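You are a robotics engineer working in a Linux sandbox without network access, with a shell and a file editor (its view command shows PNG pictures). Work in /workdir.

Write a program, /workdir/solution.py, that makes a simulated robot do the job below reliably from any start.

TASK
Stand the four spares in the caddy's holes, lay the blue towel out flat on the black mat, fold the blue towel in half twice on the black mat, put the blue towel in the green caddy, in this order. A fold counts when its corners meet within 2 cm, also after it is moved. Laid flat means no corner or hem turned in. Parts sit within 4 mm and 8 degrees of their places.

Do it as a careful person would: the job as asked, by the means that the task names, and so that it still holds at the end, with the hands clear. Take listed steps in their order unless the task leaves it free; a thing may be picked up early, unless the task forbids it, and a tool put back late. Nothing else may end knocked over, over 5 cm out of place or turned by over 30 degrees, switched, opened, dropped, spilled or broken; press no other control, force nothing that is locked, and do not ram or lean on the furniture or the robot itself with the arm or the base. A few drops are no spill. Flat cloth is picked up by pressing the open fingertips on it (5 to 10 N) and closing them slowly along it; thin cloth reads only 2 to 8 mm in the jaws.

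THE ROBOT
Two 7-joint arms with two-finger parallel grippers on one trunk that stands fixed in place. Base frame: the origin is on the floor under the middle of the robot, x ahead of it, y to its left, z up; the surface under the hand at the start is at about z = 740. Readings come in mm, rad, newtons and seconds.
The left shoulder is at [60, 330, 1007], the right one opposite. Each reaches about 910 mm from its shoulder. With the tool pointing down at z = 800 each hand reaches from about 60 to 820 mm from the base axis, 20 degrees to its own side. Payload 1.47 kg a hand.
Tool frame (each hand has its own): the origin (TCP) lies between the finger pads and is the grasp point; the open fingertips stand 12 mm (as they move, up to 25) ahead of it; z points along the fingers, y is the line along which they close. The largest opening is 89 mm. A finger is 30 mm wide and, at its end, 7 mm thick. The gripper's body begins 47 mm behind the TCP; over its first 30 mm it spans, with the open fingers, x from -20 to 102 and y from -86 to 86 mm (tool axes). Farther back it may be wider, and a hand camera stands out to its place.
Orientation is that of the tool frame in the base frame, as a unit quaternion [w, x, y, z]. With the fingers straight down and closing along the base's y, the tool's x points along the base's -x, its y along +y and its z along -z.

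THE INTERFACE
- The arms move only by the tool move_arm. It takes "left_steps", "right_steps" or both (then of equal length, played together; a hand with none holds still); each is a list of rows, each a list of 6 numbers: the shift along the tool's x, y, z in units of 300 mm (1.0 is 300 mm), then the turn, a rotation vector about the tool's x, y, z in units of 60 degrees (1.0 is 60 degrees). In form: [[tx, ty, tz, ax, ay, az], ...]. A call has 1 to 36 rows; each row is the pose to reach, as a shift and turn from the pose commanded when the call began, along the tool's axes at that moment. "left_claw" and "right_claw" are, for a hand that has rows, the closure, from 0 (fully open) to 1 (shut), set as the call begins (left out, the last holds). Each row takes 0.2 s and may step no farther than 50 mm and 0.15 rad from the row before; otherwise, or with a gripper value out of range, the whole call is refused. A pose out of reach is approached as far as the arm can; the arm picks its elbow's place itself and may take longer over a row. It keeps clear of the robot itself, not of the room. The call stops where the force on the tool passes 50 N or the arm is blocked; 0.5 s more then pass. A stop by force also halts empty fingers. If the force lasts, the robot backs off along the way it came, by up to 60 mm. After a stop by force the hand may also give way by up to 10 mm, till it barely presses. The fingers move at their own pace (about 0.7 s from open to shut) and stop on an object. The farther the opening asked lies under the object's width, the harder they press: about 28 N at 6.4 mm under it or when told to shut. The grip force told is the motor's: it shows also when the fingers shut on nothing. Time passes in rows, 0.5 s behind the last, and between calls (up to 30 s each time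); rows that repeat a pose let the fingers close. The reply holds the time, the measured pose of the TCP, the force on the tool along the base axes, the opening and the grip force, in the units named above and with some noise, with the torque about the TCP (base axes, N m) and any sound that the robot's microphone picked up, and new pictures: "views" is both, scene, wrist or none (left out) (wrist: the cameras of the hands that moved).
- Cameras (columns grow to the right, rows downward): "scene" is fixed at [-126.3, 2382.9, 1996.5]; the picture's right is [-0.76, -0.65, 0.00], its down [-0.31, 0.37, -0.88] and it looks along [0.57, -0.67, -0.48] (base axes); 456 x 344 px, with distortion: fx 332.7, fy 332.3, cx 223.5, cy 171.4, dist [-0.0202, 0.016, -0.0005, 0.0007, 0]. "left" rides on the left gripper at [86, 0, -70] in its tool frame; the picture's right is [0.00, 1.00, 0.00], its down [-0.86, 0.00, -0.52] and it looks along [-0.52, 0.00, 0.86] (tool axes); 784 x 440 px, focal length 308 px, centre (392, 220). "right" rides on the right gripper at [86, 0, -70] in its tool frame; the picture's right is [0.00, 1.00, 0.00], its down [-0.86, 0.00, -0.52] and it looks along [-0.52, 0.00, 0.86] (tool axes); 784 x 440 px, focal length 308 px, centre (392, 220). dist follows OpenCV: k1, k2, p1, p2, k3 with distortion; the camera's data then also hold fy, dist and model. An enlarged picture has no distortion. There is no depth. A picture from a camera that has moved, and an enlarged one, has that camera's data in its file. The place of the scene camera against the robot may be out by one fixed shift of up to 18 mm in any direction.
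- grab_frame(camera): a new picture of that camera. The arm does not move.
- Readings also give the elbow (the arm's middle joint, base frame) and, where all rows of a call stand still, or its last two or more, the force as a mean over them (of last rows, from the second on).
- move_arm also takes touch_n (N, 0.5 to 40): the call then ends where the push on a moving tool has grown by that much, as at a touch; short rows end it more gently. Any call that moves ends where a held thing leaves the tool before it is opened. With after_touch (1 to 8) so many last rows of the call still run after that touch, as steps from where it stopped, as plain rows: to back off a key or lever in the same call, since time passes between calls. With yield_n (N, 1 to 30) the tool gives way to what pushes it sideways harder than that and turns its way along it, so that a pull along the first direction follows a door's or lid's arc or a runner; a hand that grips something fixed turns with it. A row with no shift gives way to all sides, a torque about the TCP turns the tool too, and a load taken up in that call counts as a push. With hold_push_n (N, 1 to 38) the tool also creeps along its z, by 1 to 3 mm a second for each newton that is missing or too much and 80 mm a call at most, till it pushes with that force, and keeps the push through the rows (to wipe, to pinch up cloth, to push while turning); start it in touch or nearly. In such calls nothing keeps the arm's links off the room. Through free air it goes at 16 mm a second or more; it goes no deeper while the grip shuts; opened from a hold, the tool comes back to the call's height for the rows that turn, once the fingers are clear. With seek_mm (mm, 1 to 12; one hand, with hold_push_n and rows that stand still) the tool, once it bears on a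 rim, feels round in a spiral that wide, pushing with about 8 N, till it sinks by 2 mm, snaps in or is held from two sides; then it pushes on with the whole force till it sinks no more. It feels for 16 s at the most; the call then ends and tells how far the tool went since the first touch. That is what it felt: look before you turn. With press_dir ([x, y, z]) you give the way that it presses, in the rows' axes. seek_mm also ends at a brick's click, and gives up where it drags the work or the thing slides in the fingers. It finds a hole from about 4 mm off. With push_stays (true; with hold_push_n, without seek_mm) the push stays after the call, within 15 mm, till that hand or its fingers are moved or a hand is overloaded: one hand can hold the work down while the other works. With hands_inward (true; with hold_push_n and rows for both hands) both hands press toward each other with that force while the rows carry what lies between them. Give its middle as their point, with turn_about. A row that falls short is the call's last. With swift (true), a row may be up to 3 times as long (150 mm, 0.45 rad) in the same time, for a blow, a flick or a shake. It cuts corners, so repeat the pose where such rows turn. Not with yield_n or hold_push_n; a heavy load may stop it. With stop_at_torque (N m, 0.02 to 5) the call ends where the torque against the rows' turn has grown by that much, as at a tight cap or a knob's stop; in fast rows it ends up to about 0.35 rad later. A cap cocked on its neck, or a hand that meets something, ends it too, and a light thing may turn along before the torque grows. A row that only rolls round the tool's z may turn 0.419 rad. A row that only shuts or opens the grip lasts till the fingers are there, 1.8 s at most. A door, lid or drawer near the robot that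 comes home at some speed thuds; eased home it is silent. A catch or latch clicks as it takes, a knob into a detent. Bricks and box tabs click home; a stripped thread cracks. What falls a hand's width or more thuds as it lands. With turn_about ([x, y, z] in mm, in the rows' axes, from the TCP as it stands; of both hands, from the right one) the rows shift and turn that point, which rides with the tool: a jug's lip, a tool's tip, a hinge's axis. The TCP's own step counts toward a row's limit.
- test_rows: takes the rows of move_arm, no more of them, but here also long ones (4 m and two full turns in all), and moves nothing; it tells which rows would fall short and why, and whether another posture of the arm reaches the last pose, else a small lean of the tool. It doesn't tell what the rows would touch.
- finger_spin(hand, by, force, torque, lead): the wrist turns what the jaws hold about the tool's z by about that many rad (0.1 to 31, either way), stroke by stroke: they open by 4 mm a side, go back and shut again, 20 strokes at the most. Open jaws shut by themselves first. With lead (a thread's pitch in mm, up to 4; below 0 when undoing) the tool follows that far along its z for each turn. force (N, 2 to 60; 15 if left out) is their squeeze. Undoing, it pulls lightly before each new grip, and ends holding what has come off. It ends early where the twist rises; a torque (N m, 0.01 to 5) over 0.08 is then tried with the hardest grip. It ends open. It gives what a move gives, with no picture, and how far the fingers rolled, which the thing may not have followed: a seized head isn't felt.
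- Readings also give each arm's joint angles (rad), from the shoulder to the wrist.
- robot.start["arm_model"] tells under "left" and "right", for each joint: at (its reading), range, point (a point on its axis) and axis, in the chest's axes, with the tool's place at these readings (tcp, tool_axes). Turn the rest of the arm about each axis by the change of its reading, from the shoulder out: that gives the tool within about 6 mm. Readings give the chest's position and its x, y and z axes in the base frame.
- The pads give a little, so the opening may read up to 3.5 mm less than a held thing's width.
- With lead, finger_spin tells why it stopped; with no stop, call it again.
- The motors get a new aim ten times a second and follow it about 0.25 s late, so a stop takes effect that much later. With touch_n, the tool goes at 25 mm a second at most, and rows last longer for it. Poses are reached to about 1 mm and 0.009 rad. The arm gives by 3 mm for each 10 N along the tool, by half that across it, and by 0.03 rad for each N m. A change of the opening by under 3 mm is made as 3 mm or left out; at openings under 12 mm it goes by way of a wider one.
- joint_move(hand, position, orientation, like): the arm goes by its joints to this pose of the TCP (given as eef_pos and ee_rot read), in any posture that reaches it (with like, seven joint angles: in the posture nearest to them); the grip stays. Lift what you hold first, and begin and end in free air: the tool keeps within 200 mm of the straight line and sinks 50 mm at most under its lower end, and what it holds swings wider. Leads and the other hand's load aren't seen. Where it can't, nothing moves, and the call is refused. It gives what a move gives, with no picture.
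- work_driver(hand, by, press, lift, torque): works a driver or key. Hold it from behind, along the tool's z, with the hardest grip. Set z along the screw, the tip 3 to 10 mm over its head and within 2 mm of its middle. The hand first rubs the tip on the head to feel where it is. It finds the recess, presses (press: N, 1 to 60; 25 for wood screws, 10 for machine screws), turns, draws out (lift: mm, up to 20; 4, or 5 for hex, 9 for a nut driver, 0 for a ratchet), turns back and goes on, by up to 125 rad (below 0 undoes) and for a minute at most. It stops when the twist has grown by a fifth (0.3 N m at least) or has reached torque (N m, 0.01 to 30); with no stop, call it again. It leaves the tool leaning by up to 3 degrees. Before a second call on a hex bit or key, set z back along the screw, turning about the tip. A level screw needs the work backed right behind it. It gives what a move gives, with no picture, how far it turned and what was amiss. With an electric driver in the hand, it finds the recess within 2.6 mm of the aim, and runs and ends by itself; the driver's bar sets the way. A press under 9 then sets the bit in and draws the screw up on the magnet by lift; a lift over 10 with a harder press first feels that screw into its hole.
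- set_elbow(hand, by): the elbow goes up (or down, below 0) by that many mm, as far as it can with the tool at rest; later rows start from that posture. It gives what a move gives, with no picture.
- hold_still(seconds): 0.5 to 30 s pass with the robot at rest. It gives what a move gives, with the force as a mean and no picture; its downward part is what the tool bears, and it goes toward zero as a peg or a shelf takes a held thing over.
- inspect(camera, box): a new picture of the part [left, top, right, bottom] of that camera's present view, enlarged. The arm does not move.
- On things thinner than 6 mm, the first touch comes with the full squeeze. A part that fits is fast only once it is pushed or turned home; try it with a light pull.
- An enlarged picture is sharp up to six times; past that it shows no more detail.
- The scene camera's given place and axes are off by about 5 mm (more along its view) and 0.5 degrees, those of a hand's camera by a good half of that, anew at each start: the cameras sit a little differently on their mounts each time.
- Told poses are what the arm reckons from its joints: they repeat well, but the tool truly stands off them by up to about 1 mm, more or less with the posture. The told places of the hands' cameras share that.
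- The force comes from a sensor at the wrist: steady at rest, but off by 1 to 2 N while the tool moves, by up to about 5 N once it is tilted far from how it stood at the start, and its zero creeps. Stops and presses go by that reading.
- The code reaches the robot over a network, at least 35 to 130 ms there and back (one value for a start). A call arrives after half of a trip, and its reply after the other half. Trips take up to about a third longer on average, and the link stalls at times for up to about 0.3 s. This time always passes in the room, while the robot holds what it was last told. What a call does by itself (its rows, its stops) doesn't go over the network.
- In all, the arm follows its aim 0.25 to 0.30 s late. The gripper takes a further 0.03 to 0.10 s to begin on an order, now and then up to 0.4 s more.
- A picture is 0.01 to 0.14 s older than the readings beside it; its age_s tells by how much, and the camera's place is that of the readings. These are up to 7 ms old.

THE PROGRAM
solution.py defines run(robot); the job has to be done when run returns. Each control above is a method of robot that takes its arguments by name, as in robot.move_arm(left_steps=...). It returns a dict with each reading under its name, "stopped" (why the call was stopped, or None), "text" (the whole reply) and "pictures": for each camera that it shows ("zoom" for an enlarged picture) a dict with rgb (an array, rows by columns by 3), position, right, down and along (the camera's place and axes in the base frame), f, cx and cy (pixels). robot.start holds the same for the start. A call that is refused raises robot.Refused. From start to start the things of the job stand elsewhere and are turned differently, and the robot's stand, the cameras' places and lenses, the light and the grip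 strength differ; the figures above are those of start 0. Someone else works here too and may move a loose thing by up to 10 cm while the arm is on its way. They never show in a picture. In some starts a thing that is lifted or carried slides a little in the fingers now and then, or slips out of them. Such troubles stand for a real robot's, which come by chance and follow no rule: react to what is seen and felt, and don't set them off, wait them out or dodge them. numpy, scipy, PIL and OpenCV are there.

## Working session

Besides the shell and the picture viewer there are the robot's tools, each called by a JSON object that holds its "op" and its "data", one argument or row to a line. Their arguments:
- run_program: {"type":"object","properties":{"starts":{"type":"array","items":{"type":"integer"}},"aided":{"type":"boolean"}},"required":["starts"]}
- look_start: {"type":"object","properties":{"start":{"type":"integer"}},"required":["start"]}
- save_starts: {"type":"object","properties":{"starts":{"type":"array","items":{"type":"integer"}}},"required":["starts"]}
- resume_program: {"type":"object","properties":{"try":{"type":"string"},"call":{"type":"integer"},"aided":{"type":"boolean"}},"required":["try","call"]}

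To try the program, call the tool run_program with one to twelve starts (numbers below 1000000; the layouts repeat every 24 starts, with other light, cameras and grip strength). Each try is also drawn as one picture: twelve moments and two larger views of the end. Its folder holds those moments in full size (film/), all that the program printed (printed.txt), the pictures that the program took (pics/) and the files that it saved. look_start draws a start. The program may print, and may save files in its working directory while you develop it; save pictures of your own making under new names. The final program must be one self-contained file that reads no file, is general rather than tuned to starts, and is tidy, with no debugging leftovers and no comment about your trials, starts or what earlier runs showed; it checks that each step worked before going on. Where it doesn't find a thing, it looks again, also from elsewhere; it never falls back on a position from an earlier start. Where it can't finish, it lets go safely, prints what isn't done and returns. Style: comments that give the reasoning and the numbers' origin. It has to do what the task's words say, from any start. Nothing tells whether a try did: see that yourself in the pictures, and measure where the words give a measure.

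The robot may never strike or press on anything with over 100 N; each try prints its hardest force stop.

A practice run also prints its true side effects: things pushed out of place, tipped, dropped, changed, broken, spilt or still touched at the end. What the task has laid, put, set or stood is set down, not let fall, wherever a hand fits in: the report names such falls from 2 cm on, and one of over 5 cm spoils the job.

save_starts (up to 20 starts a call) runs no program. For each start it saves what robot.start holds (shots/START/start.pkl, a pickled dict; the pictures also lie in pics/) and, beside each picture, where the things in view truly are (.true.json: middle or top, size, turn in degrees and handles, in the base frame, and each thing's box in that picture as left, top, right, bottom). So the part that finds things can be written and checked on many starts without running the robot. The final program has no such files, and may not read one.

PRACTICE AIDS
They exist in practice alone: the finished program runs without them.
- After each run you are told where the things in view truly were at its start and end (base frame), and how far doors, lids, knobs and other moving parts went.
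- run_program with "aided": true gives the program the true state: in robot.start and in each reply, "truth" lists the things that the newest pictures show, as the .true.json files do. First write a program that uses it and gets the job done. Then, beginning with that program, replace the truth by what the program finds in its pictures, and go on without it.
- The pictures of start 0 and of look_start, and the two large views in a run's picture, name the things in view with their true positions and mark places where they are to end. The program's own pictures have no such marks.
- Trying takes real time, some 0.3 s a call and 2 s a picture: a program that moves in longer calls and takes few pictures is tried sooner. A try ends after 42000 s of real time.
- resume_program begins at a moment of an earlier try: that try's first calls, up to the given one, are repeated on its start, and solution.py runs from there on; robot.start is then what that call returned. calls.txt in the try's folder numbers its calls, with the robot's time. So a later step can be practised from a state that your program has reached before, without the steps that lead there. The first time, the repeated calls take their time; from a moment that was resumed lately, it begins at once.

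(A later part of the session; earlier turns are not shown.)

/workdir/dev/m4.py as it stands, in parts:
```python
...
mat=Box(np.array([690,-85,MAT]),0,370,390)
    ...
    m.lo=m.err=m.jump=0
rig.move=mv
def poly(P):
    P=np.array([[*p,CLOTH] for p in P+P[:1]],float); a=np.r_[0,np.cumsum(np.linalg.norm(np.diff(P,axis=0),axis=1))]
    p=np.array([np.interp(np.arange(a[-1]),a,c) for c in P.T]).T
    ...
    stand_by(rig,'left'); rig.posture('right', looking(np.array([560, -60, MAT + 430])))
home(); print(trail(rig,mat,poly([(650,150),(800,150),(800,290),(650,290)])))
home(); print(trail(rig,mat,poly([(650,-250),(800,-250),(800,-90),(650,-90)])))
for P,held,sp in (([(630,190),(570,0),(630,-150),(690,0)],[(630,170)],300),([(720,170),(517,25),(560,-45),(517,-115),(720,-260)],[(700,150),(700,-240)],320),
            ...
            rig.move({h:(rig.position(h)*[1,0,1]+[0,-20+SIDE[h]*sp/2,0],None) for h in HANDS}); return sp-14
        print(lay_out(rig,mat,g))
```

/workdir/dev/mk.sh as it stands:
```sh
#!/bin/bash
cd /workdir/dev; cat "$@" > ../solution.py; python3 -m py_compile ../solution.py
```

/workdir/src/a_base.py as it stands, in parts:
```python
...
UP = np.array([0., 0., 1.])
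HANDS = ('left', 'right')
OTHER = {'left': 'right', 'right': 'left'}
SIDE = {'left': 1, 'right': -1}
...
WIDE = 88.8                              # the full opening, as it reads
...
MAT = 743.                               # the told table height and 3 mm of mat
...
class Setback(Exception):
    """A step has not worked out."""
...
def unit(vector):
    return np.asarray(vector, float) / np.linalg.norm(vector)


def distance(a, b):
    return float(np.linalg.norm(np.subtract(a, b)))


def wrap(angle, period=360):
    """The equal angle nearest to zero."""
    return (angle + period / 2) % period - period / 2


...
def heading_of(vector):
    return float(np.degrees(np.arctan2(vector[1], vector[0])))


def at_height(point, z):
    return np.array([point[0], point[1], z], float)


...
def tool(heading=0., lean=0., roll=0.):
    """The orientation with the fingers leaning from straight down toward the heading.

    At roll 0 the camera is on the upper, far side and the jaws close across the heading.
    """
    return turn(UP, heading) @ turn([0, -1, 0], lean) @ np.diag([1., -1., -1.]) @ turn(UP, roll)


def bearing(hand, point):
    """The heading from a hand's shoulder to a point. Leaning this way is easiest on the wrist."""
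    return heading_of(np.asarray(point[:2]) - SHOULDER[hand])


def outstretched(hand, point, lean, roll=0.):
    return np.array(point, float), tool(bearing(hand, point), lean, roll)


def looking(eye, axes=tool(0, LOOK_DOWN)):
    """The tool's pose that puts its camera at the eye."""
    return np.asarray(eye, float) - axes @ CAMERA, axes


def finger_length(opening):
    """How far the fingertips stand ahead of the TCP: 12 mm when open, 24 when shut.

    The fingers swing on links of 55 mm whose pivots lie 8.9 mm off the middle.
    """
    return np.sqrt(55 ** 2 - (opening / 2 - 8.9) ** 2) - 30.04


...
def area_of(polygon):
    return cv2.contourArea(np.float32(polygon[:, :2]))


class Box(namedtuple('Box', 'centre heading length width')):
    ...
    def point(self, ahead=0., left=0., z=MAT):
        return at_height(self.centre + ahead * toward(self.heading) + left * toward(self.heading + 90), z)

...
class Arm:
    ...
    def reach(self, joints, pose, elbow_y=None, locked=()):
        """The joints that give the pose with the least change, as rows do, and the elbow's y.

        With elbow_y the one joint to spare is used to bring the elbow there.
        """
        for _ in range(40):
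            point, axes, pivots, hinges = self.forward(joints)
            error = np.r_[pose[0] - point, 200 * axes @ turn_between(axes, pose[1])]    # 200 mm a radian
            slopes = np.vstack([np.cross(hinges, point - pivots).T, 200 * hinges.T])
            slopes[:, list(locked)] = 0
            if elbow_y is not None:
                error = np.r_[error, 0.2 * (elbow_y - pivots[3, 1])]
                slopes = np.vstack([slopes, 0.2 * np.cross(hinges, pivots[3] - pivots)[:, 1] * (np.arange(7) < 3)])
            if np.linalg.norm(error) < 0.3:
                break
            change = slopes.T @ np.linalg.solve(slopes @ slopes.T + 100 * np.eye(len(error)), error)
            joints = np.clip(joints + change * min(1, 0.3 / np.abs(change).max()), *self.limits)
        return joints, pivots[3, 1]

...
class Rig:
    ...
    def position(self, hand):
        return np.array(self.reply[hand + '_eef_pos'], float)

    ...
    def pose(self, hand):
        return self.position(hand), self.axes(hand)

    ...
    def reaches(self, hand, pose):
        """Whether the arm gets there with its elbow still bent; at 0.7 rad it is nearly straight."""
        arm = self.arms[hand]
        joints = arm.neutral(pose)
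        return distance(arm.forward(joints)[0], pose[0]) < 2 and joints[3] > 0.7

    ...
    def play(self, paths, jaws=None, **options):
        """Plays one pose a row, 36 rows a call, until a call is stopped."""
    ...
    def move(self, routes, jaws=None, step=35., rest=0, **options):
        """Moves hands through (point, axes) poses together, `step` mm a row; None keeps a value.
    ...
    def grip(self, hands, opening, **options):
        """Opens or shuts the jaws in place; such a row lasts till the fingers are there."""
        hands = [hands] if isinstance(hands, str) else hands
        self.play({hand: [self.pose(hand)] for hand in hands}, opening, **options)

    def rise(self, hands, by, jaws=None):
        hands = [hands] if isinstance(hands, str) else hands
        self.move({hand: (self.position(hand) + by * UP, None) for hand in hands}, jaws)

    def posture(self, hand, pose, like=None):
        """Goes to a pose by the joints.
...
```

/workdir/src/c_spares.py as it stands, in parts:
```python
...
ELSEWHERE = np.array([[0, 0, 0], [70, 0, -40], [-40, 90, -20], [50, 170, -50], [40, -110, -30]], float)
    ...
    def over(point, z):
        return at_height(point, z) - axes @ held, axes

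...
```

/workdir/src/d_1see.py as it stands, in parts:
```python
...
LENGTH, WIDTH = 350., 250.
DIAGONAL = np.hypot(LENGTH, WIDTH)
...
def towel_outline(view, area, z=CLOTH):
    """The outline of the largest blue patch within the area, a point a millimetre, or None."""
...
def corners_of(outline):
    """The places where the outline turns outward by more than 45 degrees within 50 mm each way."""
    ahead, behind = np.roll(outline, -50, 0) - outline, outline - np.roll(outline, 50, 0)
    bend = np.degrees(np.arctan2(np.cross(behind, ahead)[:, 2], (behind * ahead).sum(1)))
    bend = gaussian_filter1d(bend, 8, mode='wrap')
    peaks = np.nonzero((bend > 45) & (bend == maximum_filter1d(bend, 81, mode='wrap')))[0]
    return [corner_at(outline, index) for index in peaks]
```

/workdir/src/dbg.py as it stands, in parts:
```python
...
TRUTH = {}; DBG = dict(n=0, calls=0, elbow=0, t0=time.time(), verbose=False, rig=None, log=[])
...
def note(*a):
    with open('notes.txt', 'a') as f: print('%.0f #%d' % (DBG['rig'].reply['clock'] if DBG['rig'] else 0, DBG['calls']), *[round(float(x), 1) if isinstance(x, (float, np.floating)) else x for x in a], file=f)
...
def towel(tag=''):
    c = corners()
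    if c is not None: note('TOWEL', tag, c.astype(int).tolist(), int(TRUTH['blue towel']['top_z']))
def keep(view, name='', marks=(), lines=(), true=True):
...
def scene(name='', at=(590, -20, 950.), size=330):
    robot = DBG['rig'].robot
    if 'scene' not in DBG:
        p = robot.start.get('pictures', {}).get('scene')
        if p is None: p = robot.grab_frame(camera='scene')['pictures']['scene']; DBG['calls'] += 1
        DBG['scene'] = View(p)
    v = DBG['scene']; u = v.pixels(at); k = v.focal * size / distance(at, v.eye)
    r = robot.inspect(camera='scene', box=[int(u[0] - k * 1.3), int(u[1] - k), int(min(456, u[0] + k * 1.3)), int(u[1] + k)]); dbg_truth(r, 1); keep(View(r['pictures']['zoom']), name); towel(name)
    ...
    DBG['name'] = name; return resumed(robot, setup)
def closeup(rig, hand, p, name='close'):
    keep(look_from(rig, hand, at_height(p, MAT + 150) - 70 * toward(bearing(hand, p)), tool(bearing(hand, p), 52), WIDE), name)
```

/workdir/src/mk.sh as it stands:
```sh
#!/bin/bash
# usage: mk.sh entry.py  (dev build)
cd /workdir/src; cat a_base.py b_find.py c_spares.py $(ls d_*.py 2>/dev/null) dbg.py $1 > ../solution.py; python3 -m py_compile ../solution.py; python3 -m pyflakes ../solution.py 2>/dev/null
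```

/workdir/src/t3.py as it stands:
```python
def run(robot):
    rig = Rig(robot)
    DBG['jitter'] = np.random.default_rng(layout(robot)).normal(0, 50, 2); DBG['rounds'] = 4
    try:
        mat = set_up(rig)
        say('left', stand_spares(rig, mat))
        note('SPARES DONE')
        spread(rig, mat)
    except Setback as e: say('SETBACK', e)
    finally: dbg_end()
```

View /tmp/a.png

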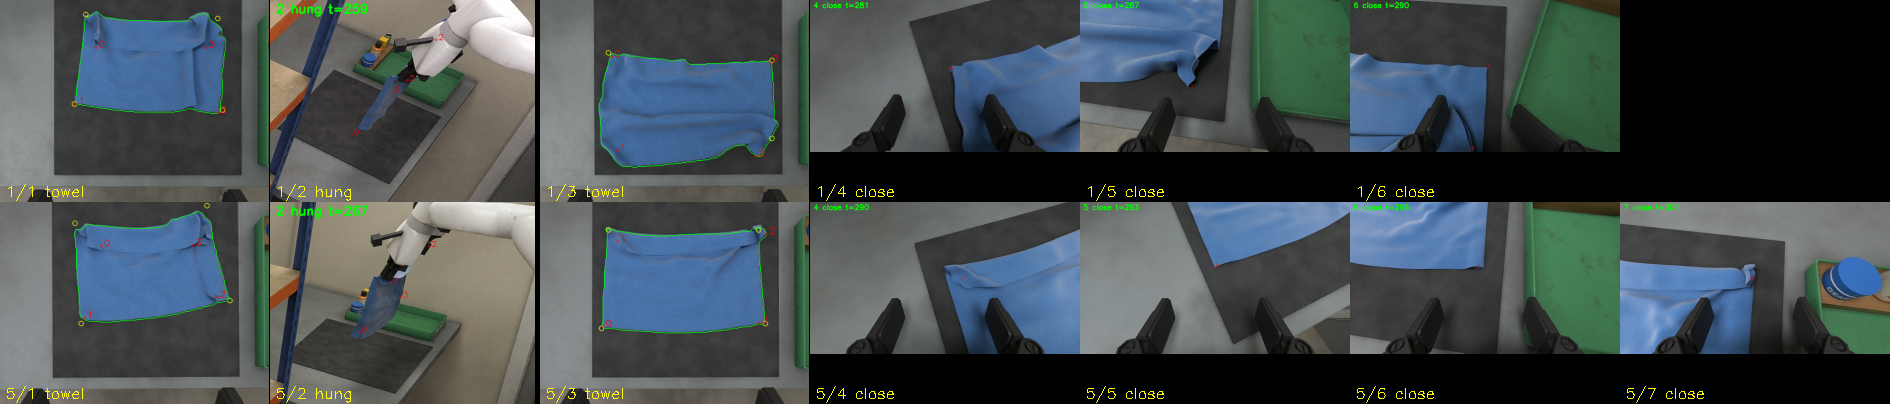

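```bash
cd /workdir/src; python3 - <<'E'
s=open('a_base.py').read()
s=s.replace("change * min(1, 0.3 / np.abs(change).max())","change * 0.3 / max(np.abs(change).max(), 0.3)")
open('a_base.py','w').write(s)
s=open('dbg.py').read()
s=s[:s.index("def closeup")]+s[s.index("def closeup"):].split('\n',2)[2]
open('dbg.py','w').write(s)
E
cat > d_2spread.py <<'E'


# ---------------------------------------------------------------------------------- handling cloth

EMPTY = 0.9                              # shut jaws read up to 0.4 mm; with one layer in them, 1.5 or more
PINCH = 44                               # jaws this wide raise a ridge; narrower ones slide over the cloth


def touching(point, axes, opening, z=MAT):
    """The pose in which the fingertips' lowest edge is at this height over the point."""
    edge = [-15 * np.sign(axes[2, 0]) * (abs(axes[2, 0]) > 0.05), 0, finger_length(opening)]
    return at_height(point, z) - axes @ edge, axes


def raised(pose, by):
    return pose[0] + by * UP, pose[1]


def reach_down(rig, hand, spot, heading):
    """The steepest orientation that reaches the spot with the jaws closing nearly across a heading.

    Both fingertips have to touch, so the tool can lean only along that heading. None if out of reach.
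    """
    easy = bearing(hand, spot)
    for most, lean in ((130, 0), (70, 10), (55, 20), (35, 20), (20, 28)):
        axes = tool(easy + np.clip(wrap(heading - easy), -most, most), lean)
        if rig.reaches(hand, raised(touching(spot, axes, PINCH), 10)):
            return axes


def check_cloth(rig, hands):
    for hand in hands:
        if rig.opening(hand) < EMPTY:
            raise Setback(f'the {hand} hand has no cloth in it')


def pinch(rig, spots):
    """Presses the open fingertips on the cloth at {hand: (point, axes)} and closes them along it."""
    poses = {hand: touching(*spot, PINCH) for hand, spot in spots.items()}
    rig.move({hand: [raised(pose, 110), raised(pose, 30)] for hand, pose in poses.items()}, PINCH)
    rig.move({hand: raised(pose, 5) for hand, pose in poses.items()}, step=5, touch_n=5)
    for hand in spots: keep(rig.view(hand), 'pinch')  #DBG
    for opening in (PINCH, 0):
        rig.play({hand: [rig.pose(hand)] * 2 for hand in spots}, opening, hold_push_n=9)
    rig.rise(list(spots), 40)
    note('pinch', [rig.opening(hand) for hand in spots])  #DBG
    check_cloth(rig, spots)


def shake(rig, hands, times=2):
    """Jerks the cloth up and down by 100 mm, which shakes out folds that friction would keep."""
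    rig.play({hand: [raised(rig.pose(hand), by) for by in (-100, -100, 0, 0) * times + (0, 0)] for hand in hands},
             swift=True)
    check_cloth(rig, hands)


def abreast(y, span, *stages):
    """Routes for two hands side by side through (x, height over the mat, lean) stages."""
    return {hand: [(np.array([x, y + SIDE[hand] * span / 2, MAT + height]), tool(0, lean)) for x, height, lean in stages]
            for hand in HANDS}


def stretch(rig, most):
    """Draws the hands apart till the cloth pulls with 3 N; returns the span that leaves it just slack."""
    more = (most - distance(*map(rig.position, HANDS))) / 2
    rig.move({hand: (rig.position(hand) + [0, SIDE[hand] * more, 0], None) for hand in HANDS}, step=5, touch_n=3)
    check_cloth(rig, HANDS)
    note('span', distance(*map(rig.position, HANDS)), [rig.opening(hand) for hand in HANDS], rig.reply['left_ft_force'], rig.reply['right_ft_force'])  #DBG
    return distance(*map(rig.position, HANDS)) - 10


def release(rig, hands, opening=36):
    rig.grip(hands, opening)
    rig.rise(hands, 70)


def smooth_out(rig):
    """Undoes a pinch: the fingers open while they press on the cloth, and slide outward off it."""
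    rig.move({hand: (rig.position(hand) - 12 * UP, None) for hand in HANDS}, step=4, touch_n=3)
    rig.play({hand: [rig.pose(hand)] * 2 for hand in HANDS}, hold_push_n=4)
    rig.play({hand: [(rig.position(hand) + [0, SIDE[hand] * out, 0], rig.axes(hand)) for out in (10, 20, 22)] for hand in HANDS},
             PINCH, hold_push_n=4)
    for hand in HANDS: keep(rig.view(hand), 'opened')  #DBG
    note('opened', [(rig.position(h), rig.reply[h + '_ft_force']) for h in HANDS]); towel('opened')  #DBG
    if DBG.get('slide'): rig.move({hand: (rig.position(hand) + [0, SIDE[hand] * DBG['slide'], 0], None) for hand in HANDS}, step=8, hold_push_n=3)  #DBG
    rig.rise(HANDS, 70)


def stand_by(rig, hand):
    rig.posture(hand, outstretched(hand, (440, 310 * SIDE[hand], 1100), 25))


def look_at_towel(rig, mat):
    """The towel's outline, from where the open fingers hide nothing on the table."""
    area = mat._replace(centre=mat.point(0, 90), length=mat.length + 160, width=mat.width + 270)
    stand_by(rig, 'left')
    for offset in ELSEWHERE:
        rig.posture('right', looking(np.array([570, -60, MAT + 430]) + offset))
        rig.grip('right', WIDE)
        view = rig.view('right')
        outline = towel_outline(view, area)
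        if outline is not None:
            keep(view, 'towel', [c.point for c in corners_of(outline)], [outline[::5]]); towel()  #DBG
            return outline
    raise Setback('the towel is not to be seen')


# ---------------------------------------------------------------------------------- spreading

def depth_in(outline, spot):
    return cv2.pointPolygonTest(np.float32(outline[::4, :2]), (float(spot[0]), float(spot[1])), True)


def within_reach(spot):
    """Both fingertips are on the table, and the hand is clear of the caddy and of the rack at the left."""
    return spot[0] > 502 and -262 < spot[1] < 240


def trail(rig, mat, outline, held):
    """Takes a heap up by its rim, far from where it was last held, and lays it down in a row."""
    hand = 'left' if outline[:, 1].mean() > mat.centre[1] else 'right'
    spots = np.stack(np.meshgrid(np.arange(500., 800, 6), np.arange(-300., 300, 6)), -1).reshape(-1, 2)
    spots = [spot for spot in spots if within_reach(spot) and depth_in(outline, spot) > 20]
    away = np.mean(held, 0)[:2] if held else np.array([900., 300 * SIDE[hand]]) + DBG.get('jitter', 0)
    stand_by(rig, OTHER[hand])
    for spot in sorted(spots, key=lambda spot: -distance(spot, away)):
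        axes = reach_down(rig, hand, spot, bearing(hand, spot))
        if axes is not None:
            break
    else:
        raise Setback('the towel is out of reach')
    pinch(rig, {hand: (spot, axes)})
    rig.move({hand: [outstretched(hand, at_height(spot, MAT + 360), 30),
                     outstretched(hand, (630, -170 * SIDE[hand], MAT + 360), 40)]})
    shake(rig, [hand])
    rig.move({hand: [outstretched(hand, (630, 70 * SIDE[hand], MAT + 80), 10),
                     outstretched(hand, (630, 130 * SIDE[hand], MAT + 45), 0)]})
    held = rig.position(hand)
    release(rig, [hand])
    return [held]


def spot_near(outline, tip, way):
    """Where to pinch a corner so that the line between the hands runs along its hem.

    30 mm along, the outer finger is just on the cloth. Held more than 8 mm inside, the hem flops over.
    """
    spots = [tip + 30 * way + aside * np.cross(UP, way) for aside in sorted(range(-24, 25, 2), key=abs)]
    return max(spots, key=lambda spot: min(depth_in(outline, spot), 8))


def best_pair(rig, outline, held):
    """The two corners to take next, as {hand: (spot, axes)}, or None.

    What hung lowest is a true corner, and its neighbour along the long hem is LENGTH away.
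    """
    corners = corners_of(outline)
    tips = [outline[np.linalg.norm(outline - corner.point, axis=1).argmin()] for corner in corners]
    merits = [min(150, *(distance(tip[:2], point[:2]) for point in held)) - 1.5 * max(corner.angle - 100, 0)
              for corner, tip in zip(corners, tips)]
    pairs = [(abs(distance(left, right) - LENGTH) - merits[i] - merits[j] - min(depth_in(outline, (left + right) / 2), 0), i, j)
             for i, left in enumerate(tips) for j, right in enumerate(tips)
             if left[1] - right[1] > 0.45 * distance(left, right) > 95]
    note('corners', [(c.point[:2].round().tolist(), round(c.angle), round(c.gap)) for c in corners], [(round(c), i, j) for c, i, j in sorted(pairs)])  #DBG
    for _, i, j in sorted(pairs):
        way = unit(tips[i] - tips[j])
        spots = {'left': spot_near(outline, tips[i], -way), 'right': spot_near(outline, tips[j], way)}
        grips = {hand: (spot, reach_down(rig, hand, spot, heading_of(way) - 90)) for hand, spot in spots.items()}
        if all(within_reach(spot) and axes is not None for spot, axes in grips.values()):
            return grips


def lay_out(rig, mat, outline, grips):
    """Lifts the towel by two spots, pulls it taut between them and lays it on the mat."""
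    pinch(rig, grips)
    left, right = (grips[hand][0] for hand in HANDS)
    span = distance(left, right) - 40
    rig.move(abreast(-20, span, (590, 370, 10)))
    span = stretch(rig, DIAGONAL)
    rig.move(abreast(-20, span - 15, (590, 370, 10)))
    shake(rig, HANDS)
    span = stretch(rig, DIAGONAL)
    scene('hung')  #DBG
    y = mat.centre[1] + max(0, span / 2 - 145)
    near = mat.point(-mat.length / 2)[0]
    # The cloth is to trail on the side that it leaves the jaws by, else it is bent double there.
    if np.cross(outline.mean(0) - right, left - right)[2] > 0:
        note('lay back')  #DBG
        rig.move(abreast(y, span, (near + 305, 310, 35), (near + 305, 280, 35)), rest=2)
        rig.move(abreast(y, span, (near + 105, 65, 5), (near + 40, 34, 0)), step=25)
    else:
        # Drawn on over the table's edge, 25 mm before the mat. The longer the line between the
        # hands, the shorter is what hangs from it.
        note('draw on')  #DBG
        end = near + min(LENGTH * WIDTH / (span + 80), 260) + 15
        rig.move(abreast(y, span, (near - 85, 370, 0), (near - 85, 90, 0)), rest=2)
        rig.move(abreast(y, span, (end - 90, 60, 8), (end, 36, np.interp(end, [700, 790], [5, 22]))), step=25)
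    check_cloth(rig, HANDS)
    held = [rig.position(hand) for hand in HANDS]
    smooth_out(rig)
    return held


def spread(rig, mat):
    held = None
    for _ in range(DBG.get('rounds', 6)):
        outline = look_at_towel(rig, mat)
        note('area', area_of(outline) / (LENGTH * WIDTH) * 100, TRUTH.get('blue towel', {}).get('lies_open', 0) * 100, 'real', time.time() - DBG['t0'])  #DBG
        if area_of(outline) > 0.96 * LENGTH * WIDTH: return  #DBG
        try:
            grips = held and best_pair(rig, outline, held)
            held = lay_out(rig, mat, outline, grips) if grips else trail(rig, mat, outline, held)
        except Setback as setback:
            print(f'Trying again: {setback}.')
            note('SETBACK', setback)  #DBG
            release(rig, HANDS)
    look_at_towel(rig, mat)
E
sed -i "s/DBG\['rounds'\] = 4/DBG['rounds'] = 5; DBG['slide'] = 20 * (layout(robot) % 2)/" t3.py; ./mk.sh t3.py
cd ../dev; python3 - <<'E'
s=open('m4.py').read()
s=s.replace("(650,290)]))","(650,290)]),None)").replace("(650,-90)]))","(650,-90)]),[(700,-100)])").replace("lay_out(rig,mat,g)","lay_out(rig,mat,o,g)")
s=s.replace("rig.move=mv\n","rig.move=mv\nrig.view=lambda h:None\n")
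open('m4.py','w').write(s)
E
python3 m4.py | grep -v -E "pinch \[|opened"
```

```text
[array([630., 130., 788.])]
[array([ 630., -130.,  788.])]
    corners [([630.0, 190.0], 35, 0), ([630.0, -150.0], 44, 0)] [(-160, 0, 1)]
    draw on
[array([759.,  58., 779.]), array([ 759.1, -228. ,  779. ])]
    corners [([720.0, 170.0], 54, 0), ([521.0, 28.0], 99, 0), ([521.0, -118.0], 99, 0), ([720.0, -260.0], 54, 0)] [(-178, 0, 2), (-178, 1, 3), (-73, 0, 1), (-72, 2, 3), (24, 0, 3)]
    lay back
[array([545.,  76., 777.]), array([ 545., -230.,  777.])]
    corners [([770.0, 90.0], 90, 0), ([520.0, 90.0], 90, 0), ([520.0, -260.0], 90, 0), ([770.0, -260.0], 90, 0)] [(-300, 1, 2), (-98, 0, 2), (-98, 1, 3), (-57, 0, 3)]
    lay back
[array([545.,  76., 777.]), array([ 545., -230.,  777.])]
    corners [([830.0, 40.0], 90, 0), ([490.0, 40.0], 90, 0), ([490.0, -210.0], 90, 0), ([830.0, -210.0], 90, 0)] [(-200, 1, 2), (-114, 0, 2), (-114, 1, 3), (28, 0, 3)]
    draw on
[array([707.8, 156. , 779. ]), array([ 707.8, -230. ,  779. ])]
    corners [([770.0, 90.0], 90, 0), ([520.0, 90.0], 90, 0), ([520.0, -260.0], 90, 0), ([770.0, -260.0], 90, 0)] [(-300, 0, 3), (-92, 0, 2), (-92, 1, 3), (-45, 1, 2)]
    draw on
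[array([779.9,  18. , 779. ]), array([ 780., -188.,  779.])]
```

{"op": "run_program", "data": {
  "starts": [2,3,9,11,13,15,16,17,19,22],
  "aided": true
}}

```text
start 2: the program ran to its end; ended at 331 s after 207 calls; force stops 0; side effects: none; picture: runs/056_start2/film.png
truly, at the start (base frame, mm): grease pot middle [667.0, 8.0, 770.0], turned -114.0 degrees; oil phial middle [695.0, -90.0, 785.0], turned -99.0 degrees; plug carton middle [683.0, -198.0, 780.0], turned -113.0 degrees; tube spanner middle [627.0, -121.0, 778.0], turned -95.0 degrees; blue towel middle [727.0, 218.0, 759.0], its own corners [[699.0, 221.0, 741.0], [672.0, 152.0, 765.0], [665.0, 182.0, 772.0], [830.0, 277.0, 741.0]], 23% lying open; black mat top [690.0, -85.0, 743.0], turned -90.0 degrees; green caddy top [648.0, -405.0, 744.0], turned -90.0 degrees; green caddy middle [675.0, -405.0, 757.0], turned -90.0 degrees
truly, at the end (base frame, mm): grease pot middle [796.0, -341.0, 771.0], turned -124.0 degrees; oil phial middle [795.0, -392.0, 786.0], turned -109.0 degrees; plug carton middle [796.0, -434.0, 781.0], turned -90.0 degrees; tube spanner middle [795.0, -474.0, 779.0], turned -126.0 degrees; blue towel middle [630.0, -106.0, 751.0], its own corners [[544.0, 81.0, 744.0], [758.0, 32.0, 744.0], [681.0, -215.0, 744.0], [521.0, -245.0, 744.0]], 70% lying open; black mat top [690.0, -85.0, 743.0], turned -90.0 degrees; green caddy top [648.0, -405.0, 744.0], turned -90.0 degrees
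125 left []
331 real 802.4

start 3: the program ran to its end; ended at 368 s after 227 calls; force stops 0; side effects: none; picture: runs/056_start3/film.png
truly, at the start (base frame, mm): grease pot middle [676.0, -16.0, 770.0], turned -111.0 degrees; oil phial middle [718.0, -226.0, 785.0], turned -101.0 degrees; plug carton middle [743.0, -152.0, 780.0], turned -83.0 degrees; tube spanner middle [608.0, -121.0, 778.0], turned -63.0 degrees; blue towel middle [727.0, 218.0, 759.0], its own corners [[699.0, 221.0, 741.0], [672.0, 152.0, 765.0], [665.0, 182.0, 772.0], [830.0, 277.0, 741.0]], 23% lying open; black mat top [690.0, -85.0, 743.0], turned -90.0 degrees; green caddy top [648.0, -405.0, 744.0], turned -90.0 degrees; green caddy middle [675.0, -405.0, 757.0], turned -90.0 degrees
truly, at the end (base frame, mm): grease pot middle [796.0, -341.0, 771.0], turned -122.0 degrees; oil phial middle [794.0, -391.0, 786.0], turned -102.0 degrees; plug carton middle [794.0, -433.0, 781.0], turned -90.0 degrees; tube spanner middle [796.0, -474.0, 779.0], turned -95.0 degrees; blue towel middle [578.0, -64.0, 751.0], its own corners [[552.0, 49.0, 756.0], [487.0, 47.0, 741.0], [671.0, -211.0, 744.0], [539.0, -242.0, 744.0]], 44% lying open; black mat top [690.0, -85.0, 743.0], turned -90.0 degrees; green caddy top [648.0, -405.0, 744.0], turned -90.0 degrees
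Trying again: the grease pot is not between the fingers.
163 left []
367 real 990.6

start 9: the program ran to its end; ended at 323 s after 198 calls; force stops 0; side effects: none; picture: runs/056_start9/film.png
truly, at the start (base frame, mm): grease pot middle [625.0, -60.0, 770.0], turned -82.0 degrees; oil phial middle [658.0, -211.0, 785.0], turned -69.0 degrees; plug carton middle [749.0, -152.0, 780.0], turned -126.0 degrees; tube spanner middle [579.0, -140.0, 778.0], turned -103.0 degrees; blue towel middle [727.0, 218.0, 759.0], its own corners [[699.0, 221.0, 741.0], [672.0, 152.0, 765.0], [665.0, 182.0, 772.0], [830.0, 277.0, 741.0]], 23% lying open; black mat top [690.0, -85.0, 743.0], turned -90.0 degrees; green caddy top [648.0, -405.0, 744.0], turned -90.0 degrees; green caddy middle [675.0, -405.0, 757.0], turned -90.0 degrees
truly, at the end (base frame, mm): grease pot middle [795.0, -341.0, 771.0], turned -93.0 degrees; oil phial middle [795.0, -390.0, 786.0], turned -79.0 degrees; plug carton middle [796.0, -434.0, 781.0], turned -90.0 degrees; tube spanner middle [796.0, -475.0, 779.0], turned -133.0 degrees; blue towel middle [623.0, -122.0, 752.0], its own corners [[530.0, 29.0, 744.0], [768.0, 18.0, 744.0], [663.0, -203.0, 751.0], [561.0, -216.0, 757.0]], 65% lying open; black mat top [690.0, -85.0, 743.0], turned -90.0 degrees; green caddy top [648.0, -405.0, 744.0], turned -90.0 degrees
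127 left []
Trying again: a move was stopped (stopped in row 2 (right hand): the held thing left the tool; the commanded pose is now the measured one).
323 real 764.6

start 11: the program ran to its end; ended at 269 s after 173 calls; force stops 0; side effects: none; picture: runs/056_start11/film.png
truly, at the start (base frame, mm): grease pot middle [678.0, -50.0, 770.0], turned -74.0 degrees; oil phial middle [619.0, -136.0, 785.0], turned -127.0 degrees; plug carton middle [670.0, -190.0, 780.0], turned -69.0 degrees; tube spanner middle [716.0, -227.0, 778.0], turned -114.0 degrees; blue towel middle [727.0, 218.0, 759.0], its own corners [[699.0, 221.0, 741.0], [672.0, 152.0, 765.0], [665.0, 182.0, 772.0], [830.0, 277.0, 741.0]], 23% lying open; black mat top [690.0, -85.0, 743.0], turned -90.0 degrees; green caddy top [648.0, -405.0, 744.0], turned -90.0 degrees
truly, at the end (base frame, mm): grease pot middle [795.0, -340.0, 771.0], turned -85.0 degrees; oil phial middle [795.0, -391.0, 786.0], turned -137.0 degrees; plug carton middle [795.0, -434.0, 781.0], turned -90.0 degrees; tube spanner middle [795.0, -475.0, 779.0], turned -125.0 degrees; blue towel middle [858.0, -85.0, 759.0], its own corners [[938.0, 25.0, 741.0], [884.0, 49.0, 741.0], [892.0, -81.0, 741.0], [814.0, -182.0, 744.0]], 28% lying open; black mat top [690.0, -85.0, 743.0], turned -90.0 degrees; green caddy top [648.0, -405.0, 744.0], turned -90.0 degrees; green caddy middle [675.0, -405.0, 757.0], turned -90.0 degrees
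122 left []
Trying again: a move was stopped (stopped in row 2 (left hand): the held thing left the tool; the commanded pose is now the measured one).
Trying again: a move was stopped (stopped in row 2 (left hand): the held thing left the tool; the commanded pose is now the measured one).
Trying again: the left hand did not reach [ 811.    2. 1023.].
269 SETBACK the left hand did not reach [ 788.   12. 1127.]
269 real 577.2

start 13: the program ran to its end; ended at 20 s after 16 calls; force stops 0; side effects: none; picture: runs/056_start13/film.png
truly, at the start (base frame, mm): grease pot middle [549.0, -110.0, 770.0], turned -76.0 degrees; oil phial middle [658.0, -90.0, 785.0], turned -52.0 degrees; plug carton middle [740.0, -156.0, 780.0], turned -106.0 degrees; tube spanner middle [743.0, -228.0, 778.0], turned -115.0 degrees; blue towel middle [727.0, 218.0, 759.0], its own corners [[699.0, 221.0, 741.0], [672.0, 152.0, 765.0], [665.0, 182.0, 772.0], [830.0, 277.0, 741.0]], 23% lying open; black mat top [690.0, -85.0, 743.0], turned -90.0 degrees; green caddy top [648.0, -405.0, 744.0], turned -90.0 degrees; green caddy middle [675.0, -405.0, 757.0], turned -90.0 degrees
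truly, at the end (base frame, mm): grease pot middle [549.0, -110.0, 770.0], turned -76.0 degrees; oil phial middle [658.0, -90.0, 785.0], turned -52.0 degrees; plug carton middle [740.0, -156.0, 780.0], turned -106.0 degrees; tube spanner middle [743.0, -228.0, 778.0], turned -115.0 degrees; blue towel middle [727.0, 218.0, 759.0], its own corners [[699.0, 221.0, 741.0], [672.0, 152.0, 765.0], [665.0, 182.0, 772.0], [830.0, 277.0, 741.0]], 23% lying open; black mat top [690.0, -85.0, 743.0], turned -90.0 degrees; green caddy top [648.0, -405.0, 744.0], turned -90.0 degrees; green caddy middle [675.0, -405.0, 757.0], turned -90.0 degrees
20 SETBACK the mat is not to be seen
20 real 17.0

start 15: the program ran to its end; ended at 279 s after 175 calls; force stops 0; side effects: none; picture: runs/056_start15/film.png
truly, at the start (base frame, mm): grease pot middle [712.0, -32.0, 770.0], turned -89.0 degrees; oil phial middle [611.0, -135.0, 785.0], turned -79.0 degrees; plug carton middle [726.0, -142.0, 780.0], turned -99.0 degrees; tube spanner middle [703.0, -223.0, 778.0], turned -125.0 degrees; blue towel middle [727.0, 218.0, 759.0], its own corners [[699.0, 221.0, 741.0], [672.0, 152.0, 765.0], [665.0, 182.0, 772.0], [830.0, 277.0, 741.0]], 23% lying open; black mat top [690.0, -85.0, 743.0], turned -90.0 degrees; green caddy top [648.0, -405.0, 744.0], turned -90.0 degrees; green caddy middle [675.0, -405.0, 757.0], turned -90.0 degrees
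truly, at the end (base frame, mm): grease pot middle [796.0, -342.0, 771.0], turned -99.0 degrees; oil phial middle [796.0, -392.0, 786.0], turned -88.0 degrees; plug carton middle [796.0, -434.0, 781.0], turned -90.0 degrees; tube spanner middle [795.0, -473.0, 779.0], turned -144.0 degrees; blue towel middle [650.0, -113.0, 745.0], its own corners [[540.0, -293.0, 750.0], [785.0, -276.0, 744.0], [768.0, 70.0, 744.0], [513.0, 54.0, 746.0]], 97% lying open; black mat top [690.0, -85.0, 743.0], turned -90.0 degrees; green caddy top [648.0, -405.0, 744.0], turned -90.0 degrees
119 left []
279 real 606.3

start 16: the program ran to its end; ended at 345 s after 220 calls; force stops 0; side effects: none; picture: runs/056_start16/film.png
truly, at the start (base frame, mm): grease pot middle [586.0, -29.0, 770.0], turned -60.0 degrees; oil phial middle [626.0, -98.0, 785.0], turned -75.0 degrees; plug carton middle [687.0, -224.0, 780.0], turned -81.0 degrees; tube spanner middle [734.0, -140.0, 778.0], turned -128.0 degrees; blue towel middle [727.0, 218.0, 759.0], its own corners [[699.0, 221.0, 741.0], [672.0, 152.0, 765.0], [665.0, 182.0, 772.0], [830.0, 277.0, 741.0]], 23% lying open; black mat top [690.0, -85.0, 743.0], turned -90.0 degrees; green caddy top [648.0, -405.0, 744.0], turned -90.0 degrees
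truly, at the end (base frame, mm): grease pot middle [795.0, -341.0, 771.0], turned -70.0 degrees; oil phial middle [795.0, -390.0, 786.0], turned -84.0 degrees; plug carton middle [795.0, -433.0, 781.0], turned -90.0 degrees; tube spanner middle [795.0, -475.0, 779.0], turned -156.0 degrees; blue towel middle [585.0, -75.0, 753.0], its own corners [[538.0, -26.0, 755.0], [487.0, 68.0, 741.0], [541.0, -228.0, 744.0], [716.0, -197.0, 745.0]], 44% lying open; black mat top [690.0, -85.0, 743.0], turned -90.0 degrees; green caddy top [648.0, -405.0, 744.0], turned -90.0 degrees
Trying again: a move was stopped (stopped in row 3 (right hand): the held thing left the tool; the commanded pose is now the measured one).
138 left []
345 real 849.0

start 17: the program ran to its end; ended at 311 s after 187 calls; force stops 0; side effects: none; picture: runs/056_start17/film.png
truly, at the start (base frame, mm): grease pot middle [589.0, -27.0, 770.0], turned -93.0 degrees; oil phial middle [714.0, -96.0, 785.0], turned -78.0 degrees; plug carton middle [695.0, -189.0, 780.0], turned -120.0 degrees; tube spanner middle [689.0, -240.0, 778.0], turned -114.0 degrees; blue towel middle [727.0, 218.0, 759.0], its own corners [[699.0, 221.0, 741.0], [672.0, 152.0, 765.0], [665.0, 182.0, 772.0], [830.0, 277.0, 741.0]], 23% lying open; black mat top [690.0, -85.0, 743.0], turned -90.0 degrees; green caddy top [648.0, -405.0, 744.0], turned -90.0 degrees
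truly, at the end (base frame, mm): grease pot middle [796.0, -340.0, 771.0], turned -103.0 degrees; oil phial middle [796.0, -392.0, 786.0], turned -88.0 degrees; plug carton middle [795.0, -434.0, 781.0], turned -90.0 degrees; tube spanner middle [795.0, -475.0, 779.0], turned 167.0 degrees; blue towel middle [562.0, -197.0, 764.0], its own corners [[630.0, -212.0, 748.0], [631.0, -183.0, 765.0], [573.0, -290.0, 741.0], [490.0, -209.0, 752.0]], 23% lying open; black mat top [690.0, -85.0, 743.0], turned -90.0 degrees; green caddy top [648.0, -405.0, 744.0], turned -90.0 degrees
126 left []
Trying again: a move was stopped (stopped in row 2 (left hand): the held thing left the tool; the commanded pose is now the measured one).
Trying again: the left hand has no cloth in it.
311 real 716.7

start 19: the program ran to its end; ended at 181 s after 121 calls; force stops 0; side effects: none; picture: runs/056_start19/film.png
truly, at the start (base frame, mm): grease pot middle [679.0, -54.0, 770.0], turned -61.0 degrees; oil phial middle [674.0, -121.0, 785.0], turned -125.0 degrees; plug carton middle [685.0, -195.0, 780.0], turned -120.0 degrees; tube spanner middle [608.0, -235.0, 778.0], turned -90.0 degrees; blue towel middle [727.0, 218.0, 759.0], its own corners [[699.0, 221.0, 741.0], [672.0, 152.0, 765.0], [665.0, 182.0, 772.0], [830.0, 277.0, 741.0]], 23% lying open; black mat top [690.0, -85.0, 743.0], turned -90.0 degrees; green caddy top [648.0, -405.0, 744.0], turned -90.0 degrees
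truly, at the end (base frame, mm): grease pot middle [795.0, -341.0, 771.0], turned -31.0 degrees; oil phial middle [795.0, -391.0, 786.0], turned -134.0 degrees; plug carton middle [794.0, -434.0, 781.0], turned 180.0 degrees; tube spanner middle [796.0, -474.0, 779.0], turned -109.0 degrees; blue towel middle [850.0, -66.0, 756.0], its own corners [[765.0, 5.0, 749.0], [838.0, 89.0, 744.0], [846.0, -207.0, 744.0], [780.0, -192.0, 744.0]], 32% lying open; black mat top [690.0, -85.0, 743.0], turned -90.0 degrees; green caddy top [648.0, -405.0, 744.0], turned -90.0 degrees; green caddy middle [675.0, -405.0, 757.0], turned -90.0 degrees
117 left []
Trying again: the left hand did not reach [ 811.   17. 1023.].
181 SETBACK the left hand did not reach [ 801.   22. 1124.]
181 real 327.9

start 22: the program ran to its end; ended at 222 s after 148 calls; force stops 0; side effects: none; picture: runs/056_start22/film.png
truly, at the start (base frame, mm): grease pot middle [664.0, -43.0, 770.0], turned -50.0 degrees; oil phial middle [722.0, -187.0, 785.0], turned -96.0 degrees; plug carton middle [649.0, -165.0, 780.0], turned -115.0 degrees; tube spanner middle [636.0, -214.0, 778.0], turned -108.0 degrees; blue towel middle [727.0, 218.0, 759.0], its own corners [[699.0, 221.0, 741.0], [672.0, 152.0, 765.0], [665.0, 182.0, 772.0], [830.0, 277.0, 741.0]], 23% lying open; black mat top [690.0, -85.0, 743.0], turned -90.0 degrees; green caddy top [648.0, -405.0, 744.0], turned -90.0 degrees
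truly, at the end (base frame, mm): grease pot middle [795.0, -342.0, 771.0], turned -60.0 degrees; oil phial middle [795.0, -391.0, 786.0], turned -105.0 degrees; plug carton middle [794.0, -433.0, 781.0], turned -90.0 degrees; tube spanner middle [795.0, -475.0, 779.0], turned -178.0 degrees; blue towel middle [837.0, -141.0, 762.0], its own corners [[905.0, -216.0, 746.0], [786.0, -178.0, 744.0], [798.0, -23.0, 744.0], [863.0, -132.0, 746.0]], 27% lying open; black mat top [690.0, -85.0, 743.0], turned -90.0 degrees; green caddy top [648.0, -405.0, 744.0], turned -90.0 degrees; green caddy middle [675.0, -405.0, 757.0], turned -90.0 degrees
116 left []
Trying again: the left hand did not reach [ 809.   -4. 1023.].
222 SETBACK the left hand did not reach [ 782.    4. 1130.]
222 real 500.8
```

```bash
cd /workdir/dev; python3 tc.py 056 towel 6 300
```

```text
54
```

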